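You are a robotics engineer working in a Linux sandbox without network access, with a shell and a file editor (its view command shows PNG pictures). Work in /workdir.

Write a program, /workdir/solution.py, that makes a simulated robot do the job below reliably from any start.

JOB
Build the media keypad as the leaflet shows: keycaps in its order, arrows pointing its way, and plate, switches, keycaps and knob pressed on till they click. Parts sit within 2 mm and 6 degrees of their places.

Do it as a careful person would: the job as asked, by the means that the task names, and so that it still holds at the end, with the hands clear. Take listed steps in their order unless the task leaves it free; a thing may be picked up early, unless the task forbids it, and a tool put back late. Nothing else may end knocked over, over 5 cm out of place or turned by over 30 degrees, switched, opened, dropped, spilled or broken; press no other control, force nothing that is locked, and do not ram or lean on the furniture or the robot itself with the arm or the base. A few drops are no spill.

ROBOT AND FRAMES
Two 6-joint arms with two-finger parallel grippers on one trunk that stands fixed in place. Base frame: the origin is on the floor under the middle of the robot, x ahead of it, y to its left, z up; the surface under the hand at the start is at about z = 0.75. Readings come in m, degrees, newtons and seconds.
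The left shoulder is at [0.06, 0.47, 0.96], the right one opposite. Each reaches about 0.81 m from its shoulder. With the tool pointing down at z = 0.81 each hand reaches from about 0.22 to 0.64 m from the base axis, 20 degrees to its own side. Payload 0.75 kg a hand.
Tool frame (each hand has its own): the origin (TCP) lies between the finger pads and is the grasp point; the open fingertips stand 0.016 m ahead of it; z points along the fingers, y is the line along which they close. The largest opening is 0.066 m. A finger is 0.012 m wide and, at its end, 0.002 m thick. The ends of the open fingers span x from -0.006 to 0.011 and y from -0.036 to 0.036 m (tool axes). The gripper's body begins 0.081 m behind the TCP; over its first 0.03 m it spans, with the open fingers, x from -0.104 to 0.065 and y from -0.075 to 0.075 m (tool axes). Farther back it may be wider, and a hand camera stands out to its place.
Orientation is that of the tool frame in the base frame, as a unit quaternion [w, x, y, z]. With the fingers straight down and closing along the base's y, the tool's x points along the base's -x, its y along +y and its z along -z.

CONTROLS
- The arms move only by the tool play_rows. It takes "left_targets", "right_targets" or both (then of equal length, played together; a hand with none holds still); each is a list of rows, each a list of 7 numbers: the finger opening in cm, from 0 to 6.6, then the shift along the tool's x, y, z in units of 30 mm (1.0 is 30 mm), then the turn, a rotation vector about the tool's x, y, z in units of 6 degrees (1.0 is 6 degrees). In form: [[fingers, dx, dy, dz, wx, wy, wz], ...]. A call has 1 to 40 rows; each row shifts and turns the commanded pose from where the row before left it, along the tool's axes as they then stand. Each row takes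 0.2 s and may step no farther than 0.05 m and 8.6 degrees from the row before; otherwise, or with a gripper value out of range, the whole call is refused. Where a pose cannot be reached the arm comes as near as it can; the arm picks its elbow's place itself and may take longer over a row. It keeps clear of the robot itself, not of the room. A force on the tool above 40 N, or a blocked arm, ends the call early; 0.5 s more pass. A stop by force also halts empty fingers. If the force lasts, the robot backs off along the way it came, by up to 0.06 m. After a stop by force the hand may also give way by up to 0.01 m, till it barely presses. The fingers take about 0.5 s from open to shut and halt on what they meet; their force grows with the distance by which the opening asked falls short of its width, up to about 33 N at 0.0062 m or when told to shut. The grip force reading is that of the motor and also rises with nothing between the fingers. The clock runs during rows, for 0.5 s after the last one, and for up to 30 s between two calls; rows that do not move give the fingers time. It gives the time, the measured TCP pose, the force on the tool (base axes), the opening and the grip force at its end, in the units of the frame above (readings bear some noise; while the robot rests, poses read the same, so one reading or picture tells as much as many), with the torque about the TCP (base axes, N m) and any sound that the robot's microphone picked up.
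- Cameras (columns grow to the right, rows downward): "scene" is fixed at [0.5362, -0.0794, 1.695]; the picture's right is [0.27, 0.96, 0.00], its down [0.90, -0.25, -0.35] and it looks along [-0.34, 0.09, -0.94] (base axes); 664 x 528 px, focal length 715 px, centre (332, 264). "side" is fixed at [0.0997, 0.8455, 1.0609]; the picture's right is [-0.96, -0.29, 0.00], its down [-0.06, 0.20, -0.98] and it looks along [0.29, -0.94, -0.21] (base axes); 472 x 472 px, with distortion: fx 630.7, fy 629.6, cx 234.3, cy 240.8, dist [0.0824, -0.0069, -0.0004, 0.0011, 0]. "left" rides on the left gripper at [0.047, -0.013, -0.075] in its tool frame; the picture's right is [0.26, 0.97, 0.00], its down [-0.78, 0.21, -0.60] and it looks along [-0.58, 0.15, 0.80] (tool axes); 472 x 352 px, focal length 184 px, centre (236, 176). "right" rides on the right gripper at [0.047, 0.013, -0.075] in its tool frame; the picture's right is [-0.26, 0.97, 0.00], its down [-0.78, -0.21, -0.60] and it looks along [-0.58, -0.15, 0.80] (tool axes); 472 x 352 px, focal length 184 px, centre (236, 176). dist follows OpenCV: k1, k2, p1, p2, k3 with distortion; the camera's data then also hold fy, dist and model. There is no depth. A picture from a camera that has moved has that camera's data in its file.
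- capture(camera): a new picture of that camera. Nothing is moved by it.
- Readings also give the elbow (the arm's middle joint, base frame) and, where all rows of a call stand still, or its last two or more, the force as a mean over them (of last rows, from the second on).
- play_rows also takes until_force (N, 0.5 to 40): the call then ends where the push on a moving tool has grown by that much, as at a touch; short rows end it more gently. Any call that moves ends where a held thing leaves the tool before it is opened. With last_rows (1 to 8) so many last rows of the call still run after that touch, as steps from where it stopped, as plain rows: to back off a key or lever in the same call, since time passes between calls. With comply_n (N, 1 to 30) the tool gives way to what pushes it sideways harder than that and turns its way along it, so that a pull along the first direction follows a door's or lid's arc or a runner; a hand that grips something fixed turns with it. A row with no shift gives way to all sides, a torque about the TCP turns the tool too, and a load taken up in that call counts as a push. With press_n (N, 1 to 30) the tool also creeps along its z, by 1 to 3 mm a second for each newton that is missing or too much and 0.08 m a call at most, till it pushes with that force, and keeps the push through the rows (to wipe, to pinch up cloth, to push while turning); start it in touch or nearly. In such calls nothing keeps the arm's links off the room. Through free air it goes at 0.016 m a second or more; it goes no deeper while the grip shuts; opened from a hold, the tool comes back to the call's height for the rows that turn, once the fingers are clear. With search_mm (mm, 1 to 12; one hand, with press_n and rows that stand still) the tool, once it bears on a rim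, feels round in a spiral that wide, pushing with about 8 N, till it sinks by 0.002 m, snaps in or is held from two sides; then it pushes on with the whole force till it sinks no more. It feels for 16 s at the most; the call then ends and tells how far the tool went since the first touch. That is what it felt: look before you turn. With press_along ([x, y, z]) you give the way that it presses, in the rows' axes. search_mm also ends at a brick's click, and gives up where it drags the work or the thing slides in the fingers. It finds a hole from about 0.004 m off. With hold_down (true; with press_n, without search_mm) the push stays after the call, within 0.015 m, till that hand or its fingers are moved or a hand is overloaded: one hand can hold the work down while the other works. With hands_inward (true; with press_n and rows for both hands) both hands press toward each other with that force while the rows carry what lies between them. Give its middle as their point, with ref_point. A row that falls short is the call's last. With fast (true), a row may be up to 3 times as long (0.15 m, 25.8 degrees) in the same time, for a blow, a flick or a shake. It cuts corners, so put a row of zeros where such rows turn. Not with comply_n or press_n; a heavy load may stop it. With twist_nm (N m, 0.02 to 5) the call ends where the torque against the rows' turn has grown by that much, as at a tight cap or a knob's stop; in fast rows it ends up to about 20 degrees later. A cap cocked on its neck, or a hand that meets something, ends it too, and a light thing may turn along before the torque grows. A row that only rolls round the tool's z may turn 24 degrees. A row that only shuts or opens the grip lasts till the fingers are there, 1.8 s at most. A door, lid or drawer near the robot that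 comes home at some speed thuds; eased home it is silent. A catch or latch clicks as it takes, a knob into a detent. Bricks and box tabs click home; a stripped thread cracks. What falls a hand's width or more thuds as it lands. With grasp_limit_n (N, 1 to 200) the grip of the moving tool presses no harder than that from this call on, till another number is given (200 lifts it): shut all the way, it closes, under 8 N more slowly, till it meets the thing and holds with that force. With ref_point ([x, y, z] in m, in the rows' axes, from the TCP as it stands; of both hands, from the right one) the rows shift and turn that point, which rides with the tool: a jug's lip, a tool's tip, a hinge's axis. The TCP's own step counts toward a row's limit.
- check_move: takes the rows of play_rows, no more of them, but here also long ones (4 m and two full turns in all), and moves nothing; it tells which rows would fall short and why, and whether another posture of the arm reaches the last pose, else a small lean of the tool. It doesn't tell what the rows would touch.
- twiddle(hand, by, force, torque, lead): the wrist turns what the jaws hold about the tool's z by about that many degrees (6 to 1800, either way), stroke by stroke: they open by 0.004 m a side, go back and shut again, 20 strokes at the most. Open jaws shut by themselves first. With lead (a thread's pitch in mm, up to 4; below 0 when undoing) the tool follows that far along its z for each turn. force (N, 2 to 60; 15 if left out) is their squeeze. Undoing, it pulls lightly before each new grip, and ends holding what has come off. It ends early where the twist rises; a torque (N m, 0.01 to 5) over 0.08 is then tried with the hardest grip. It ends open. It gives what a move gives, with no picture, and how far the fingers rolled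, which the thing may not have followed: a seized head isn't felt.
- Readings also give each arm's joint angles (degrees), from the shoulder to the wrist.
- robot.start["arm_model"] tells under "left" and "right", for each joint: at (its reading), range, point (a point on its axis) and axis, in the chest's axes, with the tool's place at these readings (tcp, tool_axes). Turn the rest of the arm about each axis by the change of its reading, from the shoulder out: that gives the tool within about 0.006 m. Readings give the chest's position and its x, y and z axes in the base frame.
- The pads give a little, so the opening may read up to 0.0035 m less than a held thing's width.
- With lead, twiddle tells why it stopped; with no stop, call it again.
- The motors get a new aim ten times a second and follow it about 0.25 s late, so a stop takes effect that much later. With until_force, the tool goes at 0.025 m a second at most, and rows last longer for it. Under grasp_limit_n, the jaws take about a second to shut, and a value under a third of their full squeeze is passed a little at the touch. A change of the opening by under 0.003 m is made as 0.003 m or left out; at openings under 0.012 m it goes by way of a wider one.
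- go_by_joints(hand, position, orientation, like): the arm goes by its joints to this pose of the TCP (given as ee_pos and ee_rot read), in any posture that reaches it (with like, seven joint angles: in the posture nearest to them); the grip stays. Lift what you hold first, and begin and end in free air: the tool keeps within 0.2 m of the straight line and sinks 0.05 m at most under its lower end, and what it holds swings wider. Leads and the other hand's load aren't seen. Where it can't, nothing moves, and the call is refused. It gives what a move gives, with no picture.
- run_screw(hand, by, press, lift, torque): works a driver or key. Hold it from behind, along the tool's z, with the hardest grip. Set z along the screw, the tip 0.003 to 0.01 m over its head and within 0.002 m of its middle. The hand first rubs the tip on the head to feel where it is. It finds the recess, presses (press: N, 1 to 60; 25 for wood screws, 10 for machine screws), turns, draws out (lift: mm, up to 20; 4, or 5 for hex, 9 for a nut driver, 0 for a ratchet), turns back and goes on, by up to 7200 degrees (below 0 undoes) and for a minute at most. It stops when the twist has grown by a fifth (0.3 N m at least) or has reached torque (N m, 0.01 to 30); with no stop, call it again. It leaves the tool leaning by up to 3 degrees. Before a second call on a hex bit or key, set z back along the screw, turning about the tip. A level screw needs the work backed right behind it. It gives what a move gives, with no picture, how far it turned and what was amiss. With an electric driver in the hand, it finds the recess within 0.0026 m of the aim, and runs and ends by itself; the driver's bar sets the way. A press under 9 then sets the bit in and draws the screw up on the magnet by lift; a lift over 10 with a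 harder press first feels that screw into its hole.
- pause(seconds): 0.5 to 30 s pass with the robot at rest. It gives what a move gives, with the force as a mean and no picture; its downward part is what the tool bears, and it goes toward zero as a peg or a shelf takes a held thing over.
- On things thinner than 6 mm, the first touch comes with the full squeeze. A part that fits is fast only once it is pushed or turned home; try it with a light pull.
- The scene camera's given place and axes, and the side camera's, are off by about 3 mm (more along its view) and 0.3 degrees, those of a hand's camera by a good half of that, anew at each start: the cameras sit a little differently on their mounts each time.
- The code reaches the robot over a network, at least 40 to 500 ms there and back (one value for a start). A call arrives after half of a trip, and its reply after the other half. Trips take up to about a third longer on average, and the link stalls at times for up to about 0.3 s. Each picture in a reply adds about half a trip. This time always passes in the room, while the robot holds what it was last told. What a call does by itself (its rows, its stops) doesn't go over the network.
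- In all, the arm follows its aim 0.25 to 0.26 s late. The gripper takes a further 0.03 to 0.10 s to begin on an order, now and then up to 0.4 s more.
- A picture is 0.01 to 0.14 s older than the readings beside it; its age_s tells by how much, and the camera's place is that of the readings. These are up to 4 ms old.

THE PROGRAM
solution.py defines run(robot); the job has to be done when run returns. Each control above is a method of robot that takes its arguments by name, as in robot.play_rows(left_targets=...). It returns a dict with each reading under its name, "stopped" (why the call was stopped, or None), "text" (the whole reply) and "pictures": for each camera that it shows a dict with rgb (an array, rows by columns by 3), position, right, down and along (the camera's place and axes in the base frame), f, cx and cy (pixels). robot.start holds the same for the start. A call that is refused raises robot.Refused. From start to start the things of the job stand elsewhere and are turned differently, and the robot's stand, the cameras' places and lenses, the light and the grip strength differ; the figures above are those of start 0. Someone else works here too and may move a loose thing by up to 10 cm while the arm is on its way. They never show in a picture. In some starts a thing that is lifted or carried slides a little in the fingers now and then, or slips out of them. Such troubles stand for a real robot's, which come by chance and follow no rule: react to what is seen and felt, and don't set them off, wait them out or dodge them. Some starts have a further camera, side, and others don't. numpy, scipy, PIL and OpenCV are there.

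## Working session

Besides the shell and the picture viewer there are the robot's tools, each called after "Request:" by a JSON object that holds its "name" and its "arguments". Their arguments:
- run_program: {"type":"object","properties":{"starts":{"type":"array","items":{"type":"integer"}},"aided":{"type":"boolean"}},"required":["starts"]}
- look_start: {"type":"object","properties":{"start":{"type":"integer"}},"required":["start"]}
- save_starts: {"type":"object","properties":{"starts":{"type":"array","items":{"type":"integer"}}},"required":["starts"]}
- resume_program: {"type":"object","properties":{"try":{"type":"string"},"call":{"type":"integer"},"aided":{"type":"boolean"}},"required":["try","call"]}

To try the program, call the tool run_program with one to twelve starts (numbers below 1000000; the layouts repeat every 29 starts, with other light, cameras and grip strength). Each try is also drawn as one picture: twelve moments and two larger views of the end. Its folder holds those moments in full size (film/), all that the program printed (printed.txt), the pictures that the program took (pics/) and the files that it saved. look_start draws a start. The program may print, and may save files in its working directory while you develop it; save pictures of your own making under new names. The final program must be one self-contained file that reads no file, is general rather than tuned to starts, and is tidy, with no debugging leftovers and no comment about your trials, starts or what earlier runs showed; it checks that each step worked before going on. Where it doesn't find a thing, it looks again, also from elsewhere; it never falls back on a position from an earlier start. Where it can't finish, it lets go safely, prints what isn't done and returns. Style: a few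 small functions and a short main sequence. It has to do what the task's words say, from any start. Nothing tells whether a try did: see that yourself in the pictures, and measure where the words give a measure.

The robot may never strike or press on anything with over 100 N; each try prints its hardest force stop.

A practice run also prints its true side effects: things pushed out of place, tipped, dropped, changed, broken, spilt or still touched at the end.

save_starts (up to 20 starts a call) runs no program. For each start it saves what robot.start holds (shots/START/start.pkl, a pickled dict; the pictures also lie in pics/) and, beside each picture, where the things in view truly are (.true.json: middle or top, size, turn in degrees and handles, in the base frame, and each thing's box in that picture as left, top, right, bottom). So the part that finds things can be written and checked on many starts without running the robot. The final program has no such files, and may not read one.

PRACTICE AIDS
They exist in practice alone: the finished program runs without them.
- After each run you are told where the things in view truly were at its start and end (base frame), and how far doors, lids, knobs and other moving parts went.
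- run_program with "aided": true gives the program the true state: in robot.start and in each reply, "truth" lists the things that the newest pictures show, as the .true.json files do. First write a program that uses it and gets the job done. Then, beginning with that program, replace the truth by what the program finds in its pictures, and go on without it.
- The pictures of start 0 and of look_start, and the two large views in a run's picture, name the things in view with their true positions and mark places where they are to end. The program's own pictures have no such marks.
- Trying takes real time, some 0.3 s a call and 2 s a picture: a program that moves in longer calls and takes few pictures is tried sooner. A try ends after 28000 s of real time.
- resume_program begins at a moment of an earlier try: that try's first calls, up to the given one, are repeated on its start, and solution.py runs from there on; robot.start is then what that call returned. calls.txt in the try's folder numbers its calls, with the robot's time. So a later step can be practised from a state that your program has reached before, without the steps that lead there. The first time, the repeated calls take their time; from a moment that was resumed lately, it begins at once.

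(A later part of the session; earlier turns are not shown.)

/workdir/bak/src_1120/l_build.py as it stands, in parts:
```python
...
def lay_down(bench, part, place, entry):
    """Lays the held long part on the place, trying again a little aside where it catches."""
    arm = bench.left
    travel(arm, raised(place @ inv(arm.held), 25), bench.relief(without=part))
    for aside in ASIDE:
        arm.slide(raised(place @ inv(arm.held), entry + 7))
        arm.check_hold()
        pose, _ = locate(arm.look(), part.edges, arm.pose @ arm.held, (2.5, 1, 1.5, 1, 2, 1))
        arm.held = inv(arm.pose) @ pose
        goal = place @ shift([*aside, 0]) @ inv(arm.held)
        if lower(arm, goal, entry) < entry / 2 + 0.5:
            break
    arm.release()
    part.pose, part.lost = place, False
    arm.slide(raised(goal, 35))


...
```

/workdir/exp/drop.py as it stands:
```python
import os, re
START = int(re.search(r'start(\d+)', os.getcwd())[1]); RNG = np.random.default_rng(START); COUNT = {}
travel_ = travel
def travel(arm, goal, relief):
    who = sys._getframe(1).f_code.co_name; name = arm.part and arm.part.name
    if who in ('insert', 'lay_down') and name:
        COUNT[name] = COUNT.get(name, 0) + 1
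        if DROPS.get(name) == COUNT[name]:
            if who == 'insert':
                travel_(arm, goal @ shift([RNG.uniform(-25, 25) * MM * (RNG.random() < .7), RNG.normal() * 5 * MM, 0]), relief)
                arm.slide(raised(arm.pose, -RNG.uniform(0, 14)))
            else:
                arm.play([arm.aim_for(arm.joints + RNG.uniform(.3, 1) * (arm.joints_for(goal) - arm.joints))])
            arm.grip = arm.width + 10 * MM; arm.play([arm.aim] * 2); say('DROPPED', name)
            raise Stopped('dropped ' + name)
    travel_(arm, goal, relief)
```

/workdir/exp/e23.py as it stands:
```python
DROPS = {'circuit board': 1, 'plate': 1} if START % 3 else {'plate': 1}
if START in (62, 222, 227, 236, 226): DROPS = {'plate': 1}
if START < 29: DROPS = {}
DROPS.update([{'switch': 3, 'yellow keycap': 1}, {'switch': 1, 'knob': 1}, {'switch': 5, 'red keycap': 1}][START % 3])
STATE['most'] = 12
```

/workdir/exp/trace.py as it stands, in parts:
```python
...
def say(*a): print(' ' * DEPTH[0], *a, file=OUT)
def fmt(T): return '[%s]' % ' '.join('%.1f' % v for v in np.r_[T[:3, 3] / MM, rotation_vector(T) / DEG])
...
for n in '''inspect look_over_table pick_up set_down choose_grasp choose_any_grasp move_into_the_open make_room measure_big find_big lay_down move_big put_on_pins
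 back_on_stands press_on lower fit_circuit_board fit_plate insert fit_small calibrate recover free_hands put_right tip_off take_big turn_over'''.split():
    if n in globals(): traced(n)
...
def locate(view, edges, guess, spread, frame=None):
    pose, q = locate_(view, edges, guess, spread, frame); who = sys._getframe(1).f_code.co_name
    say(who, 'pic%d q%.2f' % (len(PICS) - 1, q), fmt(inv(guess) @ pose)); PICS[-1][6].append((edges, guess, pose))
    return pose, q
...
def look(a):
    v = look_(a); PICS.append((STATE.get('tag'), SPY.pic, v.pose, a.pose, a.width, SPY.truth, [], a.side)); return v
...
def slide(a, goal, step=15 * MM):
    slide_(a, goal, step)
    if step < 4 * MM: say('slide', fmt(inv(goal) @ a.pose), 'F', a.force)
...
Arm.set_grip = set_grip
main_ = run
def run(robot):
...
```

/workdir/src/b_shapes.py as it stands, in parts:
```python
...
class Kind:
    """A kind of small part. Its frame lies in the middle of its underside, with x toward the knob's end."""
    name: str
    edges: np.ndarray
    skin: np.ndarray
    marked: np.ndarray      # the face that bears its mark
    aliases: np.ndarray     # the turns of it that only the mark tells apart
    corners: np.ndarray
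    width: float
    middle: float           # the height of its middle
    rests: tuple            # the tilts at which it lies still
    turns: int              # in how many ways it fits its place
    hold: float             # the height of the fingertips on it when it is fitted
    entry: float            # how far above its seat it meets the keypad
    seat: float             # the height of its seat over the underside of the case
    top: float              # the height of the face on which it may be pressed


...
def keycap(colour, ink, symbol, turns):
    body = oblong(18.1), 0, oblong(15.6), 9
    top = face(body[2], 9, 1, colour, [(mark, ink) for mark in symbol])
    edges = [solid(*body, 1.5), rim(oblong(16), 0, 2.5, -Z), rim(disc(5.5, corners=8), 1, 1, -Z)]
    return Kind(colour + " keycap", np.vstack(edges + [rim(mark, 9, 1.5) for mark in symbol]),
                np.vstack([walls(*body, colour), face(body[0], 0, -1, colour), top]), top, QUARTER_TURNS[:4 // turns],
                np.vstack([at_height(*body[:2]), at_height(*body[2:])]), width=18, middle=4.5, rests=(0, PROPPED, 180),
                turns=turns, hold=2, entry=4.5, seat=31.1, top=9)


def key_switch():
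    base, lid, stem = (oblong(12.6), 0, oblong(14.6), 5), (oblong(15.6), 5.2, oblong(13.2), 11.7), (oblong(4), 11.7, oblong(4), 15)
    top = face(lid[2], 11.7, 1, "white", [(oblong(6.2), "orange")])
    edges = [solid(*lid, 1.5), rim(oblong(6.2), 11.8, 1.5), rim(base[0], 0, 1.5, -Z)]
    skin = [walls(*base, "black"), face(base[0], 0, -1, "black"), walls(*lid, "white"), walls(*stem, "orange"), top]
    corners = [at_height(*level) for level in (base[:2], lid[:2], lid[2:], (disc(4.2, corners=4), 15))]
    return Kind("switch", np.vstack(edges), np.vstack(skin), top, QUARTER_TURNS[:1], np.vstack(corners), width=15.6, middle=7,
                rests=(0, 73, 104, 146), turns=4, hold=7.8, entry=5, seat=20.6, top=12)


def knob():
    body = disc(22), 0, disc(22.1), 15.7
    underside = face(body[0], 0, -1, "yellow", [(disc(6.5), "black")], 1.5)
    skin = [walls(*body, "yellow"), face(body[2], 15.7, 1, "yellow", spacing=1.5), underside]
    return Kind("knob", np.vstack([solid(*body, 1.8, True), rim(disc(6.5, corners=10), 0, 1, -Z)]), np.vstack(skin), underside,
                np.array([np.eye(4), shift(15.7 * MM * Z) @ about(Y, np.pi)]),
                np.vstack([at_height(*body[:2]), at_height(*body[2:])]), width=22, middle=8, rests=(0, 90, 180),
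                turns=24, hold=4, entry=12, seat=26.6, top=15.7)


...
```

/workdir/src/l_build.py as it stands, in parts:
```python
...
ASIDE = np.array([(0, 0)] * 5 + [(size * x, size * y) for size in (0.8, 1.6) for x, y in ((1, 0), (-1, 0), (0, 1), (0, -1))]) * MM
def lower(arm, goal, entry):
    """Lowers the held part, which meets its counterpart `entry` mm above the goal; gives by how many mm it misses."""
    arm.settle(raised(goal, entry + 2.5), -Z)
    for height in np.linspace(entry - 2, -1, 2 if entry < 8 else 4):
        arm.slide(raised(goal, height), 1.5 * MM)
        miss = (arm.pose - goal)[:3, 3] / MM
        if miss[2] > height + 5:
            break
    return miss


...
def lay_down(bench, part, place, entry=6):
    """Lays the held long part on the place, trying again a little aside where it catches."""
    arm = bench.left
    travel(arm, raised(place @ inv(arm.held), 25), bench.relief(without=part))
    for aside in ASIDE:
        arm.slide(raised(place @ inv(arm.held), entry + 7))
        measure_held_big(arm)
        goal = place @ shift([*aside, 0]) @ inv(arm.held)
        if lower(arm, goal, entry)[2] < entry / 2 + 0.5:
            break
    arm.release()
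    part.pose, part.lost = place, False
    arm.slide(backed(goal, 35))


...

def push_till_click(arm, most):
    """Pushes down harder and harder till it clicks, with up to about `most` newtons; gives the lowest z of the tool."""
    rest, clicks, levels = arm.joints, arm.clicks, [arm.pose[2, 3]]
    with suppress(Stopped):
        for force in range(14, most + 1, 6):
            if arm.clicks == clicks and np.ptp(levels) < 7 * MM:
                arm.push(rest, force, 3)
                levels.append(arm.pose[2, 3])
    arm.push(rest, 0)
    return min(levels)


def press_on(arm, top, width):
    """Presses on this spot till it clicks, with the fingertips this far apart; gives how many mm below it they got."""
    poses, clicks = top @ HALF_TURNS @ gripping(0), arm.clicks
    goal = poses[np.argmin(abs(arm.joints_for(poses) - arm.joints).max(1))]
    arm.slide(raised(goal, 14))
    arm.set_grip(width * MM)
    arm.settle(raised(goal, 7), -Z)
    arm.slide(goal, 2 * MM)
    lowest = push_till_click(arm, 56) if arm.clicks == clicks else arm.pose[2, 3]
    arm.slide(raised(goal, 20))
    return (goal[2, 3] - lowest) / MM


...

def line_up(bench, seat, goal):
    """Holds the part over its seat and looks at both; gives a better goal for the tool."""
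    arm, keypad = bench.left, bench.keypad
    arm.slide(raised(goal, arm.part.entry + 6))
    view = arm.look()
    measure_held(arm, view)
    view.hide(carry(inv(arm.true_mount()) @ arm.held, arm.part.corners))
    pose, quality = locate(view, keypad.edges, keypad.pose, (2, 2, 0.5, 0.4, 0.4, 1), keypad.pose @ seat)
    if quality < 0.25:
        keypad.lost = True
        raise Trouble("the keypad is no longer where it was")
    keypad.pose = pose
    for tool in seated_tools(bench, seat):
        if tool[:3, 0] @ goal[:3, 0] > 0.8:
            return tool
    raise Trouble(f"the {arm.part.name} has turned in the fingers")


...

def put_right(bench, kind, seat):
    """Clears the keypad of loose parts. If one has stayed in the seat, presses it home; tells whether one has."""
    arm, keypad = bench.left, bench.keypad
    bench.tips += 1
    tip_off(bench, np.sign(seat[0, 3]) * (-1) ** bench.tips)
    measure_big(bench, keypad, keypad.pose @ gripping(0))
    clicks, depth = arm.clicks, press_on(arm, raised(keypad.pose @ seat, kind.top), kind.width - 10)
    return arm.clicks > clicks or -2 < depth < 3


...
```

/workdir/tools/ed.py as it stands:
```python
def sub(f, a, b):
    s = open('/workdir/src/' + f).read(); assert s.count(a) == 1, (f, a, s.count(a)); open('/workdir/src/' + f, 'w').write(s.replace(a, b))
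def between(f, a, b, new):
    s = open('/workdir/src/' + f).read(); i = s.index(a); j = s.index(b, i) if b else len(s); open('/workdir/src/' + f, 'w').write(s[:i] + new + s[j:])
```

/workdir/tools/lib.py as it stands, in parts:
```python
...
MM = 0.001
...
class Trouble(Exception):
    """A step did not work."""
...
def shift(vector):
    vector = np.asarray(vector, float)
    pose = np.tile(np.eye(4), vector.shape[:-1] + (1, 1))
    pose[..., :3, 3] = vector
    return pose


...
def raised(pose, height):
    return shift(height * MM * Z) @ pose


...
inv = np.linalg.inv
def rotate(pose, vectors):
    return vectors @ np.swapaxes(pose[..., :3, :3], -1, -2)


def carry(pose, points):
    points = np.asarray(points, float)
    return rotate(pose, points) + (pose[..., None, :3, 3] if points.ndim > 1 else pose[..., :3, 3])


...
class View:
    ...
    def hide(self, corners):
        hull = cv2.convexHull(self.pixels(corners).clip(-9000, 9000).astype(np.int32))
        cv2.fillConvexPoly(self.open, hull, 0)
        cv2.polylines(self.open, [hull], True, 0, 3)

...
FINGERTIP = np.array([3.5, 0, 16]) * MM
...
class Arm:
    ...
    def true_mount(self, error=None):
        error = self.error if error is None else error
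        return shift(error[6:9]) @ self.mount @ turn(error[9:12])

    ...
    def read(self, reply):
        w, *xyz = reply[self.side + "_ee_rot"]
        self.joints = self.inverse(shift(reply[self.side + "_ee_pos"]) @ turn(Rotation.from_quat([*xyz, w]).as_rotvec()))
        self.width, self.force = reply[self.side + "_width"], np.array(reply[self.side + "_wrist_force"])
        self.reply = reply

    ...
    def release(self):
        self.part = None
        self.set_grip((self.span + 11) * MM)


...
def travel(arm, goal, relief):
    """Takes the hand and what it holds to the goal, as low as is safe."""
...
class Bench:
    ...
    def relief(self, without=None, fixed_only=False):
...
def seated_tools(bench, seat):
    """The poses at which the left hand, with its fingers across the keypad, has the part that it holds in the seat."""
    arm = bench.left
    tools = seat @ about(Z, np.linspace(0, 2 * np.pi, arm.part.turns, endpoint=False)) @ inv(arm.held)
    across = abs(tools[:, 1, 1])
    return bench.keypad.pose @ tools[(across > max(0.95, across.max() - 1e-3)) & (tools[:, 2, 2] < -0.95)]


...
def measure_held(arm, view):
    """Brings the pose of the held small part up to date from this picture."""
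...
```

View /workdir/tmp/a.png

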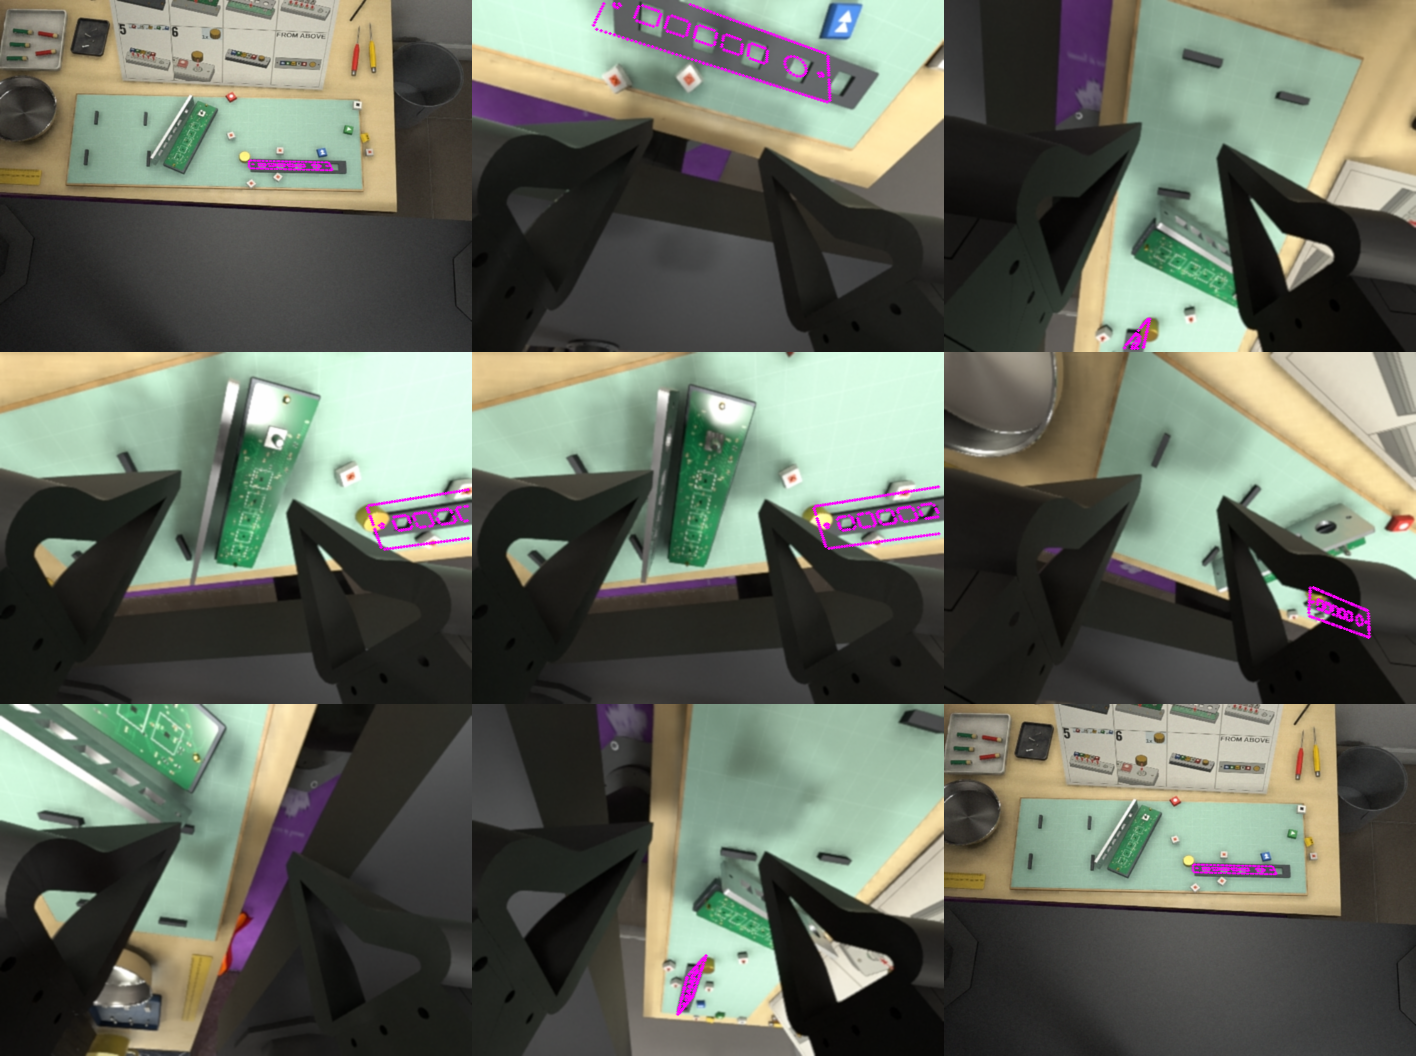

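```bash
cd /workdir; cp -r src bak/src_2010; cat tools/ed.py; cd tools; python3 - <<'E'
from ed import *
between('l_build.py','def line_up(','def put_right(','''def look_at_seat(bench, seat, give):
    """Measures the held part and the keypad in one picture; gives the keypad's pose, whose height may `give` so many mm."""
    arm, keypad = bench.left, bench.keypad
    view = arm.look()
    measure_held(arm, view)
    view.hide(carry(inv(arm.true_mount()) @ arm.held, arm.part.corners))
    pose, quality = locate(view, keypad.edges, keypad.pose, (2, 2, give, 0.4, 0.4, 1), keypad.pose @ seat)
    if quality < 0.25:
        keypad.lost = True
        raise Trouble("the keypad is no longer where it was")
    return pose


def line_up(bench, seat, goal):
    """Holds the part over its seat and looks at both; gives a better goal for the tool."""
    arm = bench.left
    arm.slide(raised(goal, arm.part.entry + 6))
    bench.keypad.pose = look_at_seat(bench, seat, 0.5)
    for tool in seated_tools(bench, seat):
        if tool[:3, 0] @ goal[:3, 0] > 0.8:
            return tool
    raise Trouble(f"the {arm.part.name} has turned in the fingers")


def has_entered(bench, seat, leeway):
    """Whether a picture shows the held part near enough to its seat to be pushed home."""
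    arm = bench.left
    x, y, z = (inv(look_at_seat(bench, seat, 2) @ seat) @ arm.pose @ arm.held)[:3, 3] / MM
    return np.hypot(x, y) + max(z, 0) < arm.part.play + leeway


def insert(bench, seat, goal):
    """Pushes the held part into its seat till it clicks, trying again a little aside where it catches."""
    arm, keypad, kind, at_first = bench.left, bench.keypad, bench.left.part, bench.left.clicks
    travel(arm, raised(goal, kind.entry + 20), bench.relief(without=keypad))
    for tried, aside in enumerate(ASIDE):
        goal, clicks = line_up(bench, seat, goal), arm.clicks
        lower(arm, shift(rotate(keypad.pose, np.r_[aside, 0])) @ goal, kind.entry)
        if arm.clicks > clicks or has_entered(bench, seat, tried / 4):
            push_till_click(arm, 32, clicks)
            if arm.clicks > clicks or has_entered(bench, seat, tried / 4 + 0.3):
                break
    else:
        raise Trouble(f"the {kind.name} would not go in")
    arm.release()
    arm.slide(raised(goal, 22))
    if arm.clicks == clicks:
        press_on(arm, raised(keypad.pose @ seat, kind.top), kind.width - 10)
    if arm.clicks == at_first:
        raise Trouble(f"the {kind.name} did not click")


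''')
sub('l_build.py','''def push_till_click(arm, most):
    """Pushes down harder and harder till it clicks, with up to about `most` newtons; gives the lowest z of the tool."""
    rest, clicks, levels = arm.joints, arm.clicks, [arm.pose[2, 3]]''','''def push_till_click(arm, most, clicks):
    """Pushes down with up to about `most` newtons till more than `clicks` were heard; gives the lowest z of the tool."""
    rest, levels = arm.joints, [arm.pose[2, 3]]''')
sub('l_build.py','''    lowest = push_till_click(arm, 56) if arm.clicks == clicks else arm.pose[2, 3]
''','''    lowest = push_till_click(arm, 56, clicks)
''')
sub('l_build.py','''    """Lowers the held part, which meets its counterpart `entry` mm above the goal; gives by how many mm it misses."""''','''    """Lowers the held part, which meets its counterpart `entry` mm above the goal; gives how many mm above it stays."""''')
sub('l_build.py','''        miss = (arm.pose - goal)[:3, 3] / MM
        if miss[2] > height + 5:
            break
    return miss
''','''        above = (arm.pose - goal)[2, 3] / MM
        if above > height + 5:
            break
    return above
''')
sub('l_build.py','lower(arm, goal, entry)[2] <','lower(arm, goal, entry) <')
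sub('b_shapes.py','''    seat: float             # the height''','''    play: float             # how far from its seat it may look once it has entered
    seat: float             # the height''')
sub('b_shapes.py','entry=4.5, seat','entry=4.5, play=2.3, seat')
sub('b_shapes.py','entry=5, seat','entry=5, play=4.6, seat')
sub('b_shapes.py','entry=12, seat','entry=12, play=5, seat')
E
cd ..; python3 - <<'E'
s=open('exp/trace.py').read()
s=s.replace("def press_on lower","").replace("back_on_stands press_on lower","back_on_stands press_on has_entered lower")
s=s.replace("    say(who, 'pic%d q%.2f' % (len(PICS) - 1, q), fmt(inv(guess) @ pose));","    say(who, 'pic%d q%.2f' % (len(PICS) - 1, q), fmt(inv(guess) @ pose), *([('seen', (inv(frame) @ guess @ inv(pose) @ sys._getframe(1).f_locals['arm'].pose @ sys._getframe(1).f_locals['arm'].held)[:3, 3] / MM)] if 0 else []));")
s=s.replace("main_ = run","""seat_ = look_at_seat
def look_at_seat(bench, seat, give):
    pose = seat_(bench, seat, give); a = bench.left; say('seen', (inv(pose @ seat) @ a.pose @ a.held)[:3, 3] / MM, 'hold %.1f' % (carry(inv(a.held), FINGERTIP)[2] / MM)); return pose
main_ = run""")
import re
s=re.sub(r", \*\(\[\('seen'.*?if 0 else \[\]\)\)",")",s)
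open('exp/trace.py','w').write(s)
E
grep -n "say(who" exp/trace.py; cat tools/build.py; python3 tools/build.py exp/trace.py
```

```text
def sub(f, a, b):
    s = open('/workdir/src/' + f).read(); assert s.count(a) == 1, (f, a, s.count(a)); open('/workdir/src/' + f, 'w').write(s.replace(a, b))
def between(f, a, b, new):
    s = open('/workdir/src/' + f).read(); i = s.index(a); j = s.index(b, i) if b else len(s); open('/workdir/src/' + f, 'w').write(s[:i] + new + s[j:])
65:    say(who, 'pic%d q%.2f' % (len(PICS) - 1, q), fmt(inv(guess) @ pose)); PICS[-1][6].append((edges, guess, pose))
import sys,glob
src=''.join(open(f).read() for f in sorted(glob.glob('/workdir/src/*.py')))
open('/workdir/tools/lib.py','w').write(src)
if len(sys.argv)>1 and sys.argv[1]!='-':
    src+='\n\n'+''.join(open(f).read()+'\n' for f in sys.argv[1:])
open('/workdir/solution.py','w').write(src)
```

```bash
cd /workdir; echo "if START > 330: DROPS = {}" >> exp/e23.py; python3 tools/build.py exp/trace.py exp/drop.py exp/e23.py; python3 -c "import ast;ast.parse(open('solution.py').read())"; python3 -c "print([(s,s%29) for s in range(331,361)])"
```

```text
[(331, 12), (332, 13), (333, 14), (334, 15), (335, 16), (336, 17), (337, 18), (338, 19), (339, 20), (340, 21), (341, 22), (342, 23), (343, 24), (344, 25), (345, 26), (346, 27), (347, 28), (348, 0), (349, 1), (350, 2), (351, 3), (352, 4), (353, 5), (354, 6), (355, 7), (356, 8), (357, 9), (358, 10), (359, 11), (360, 12)]
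```

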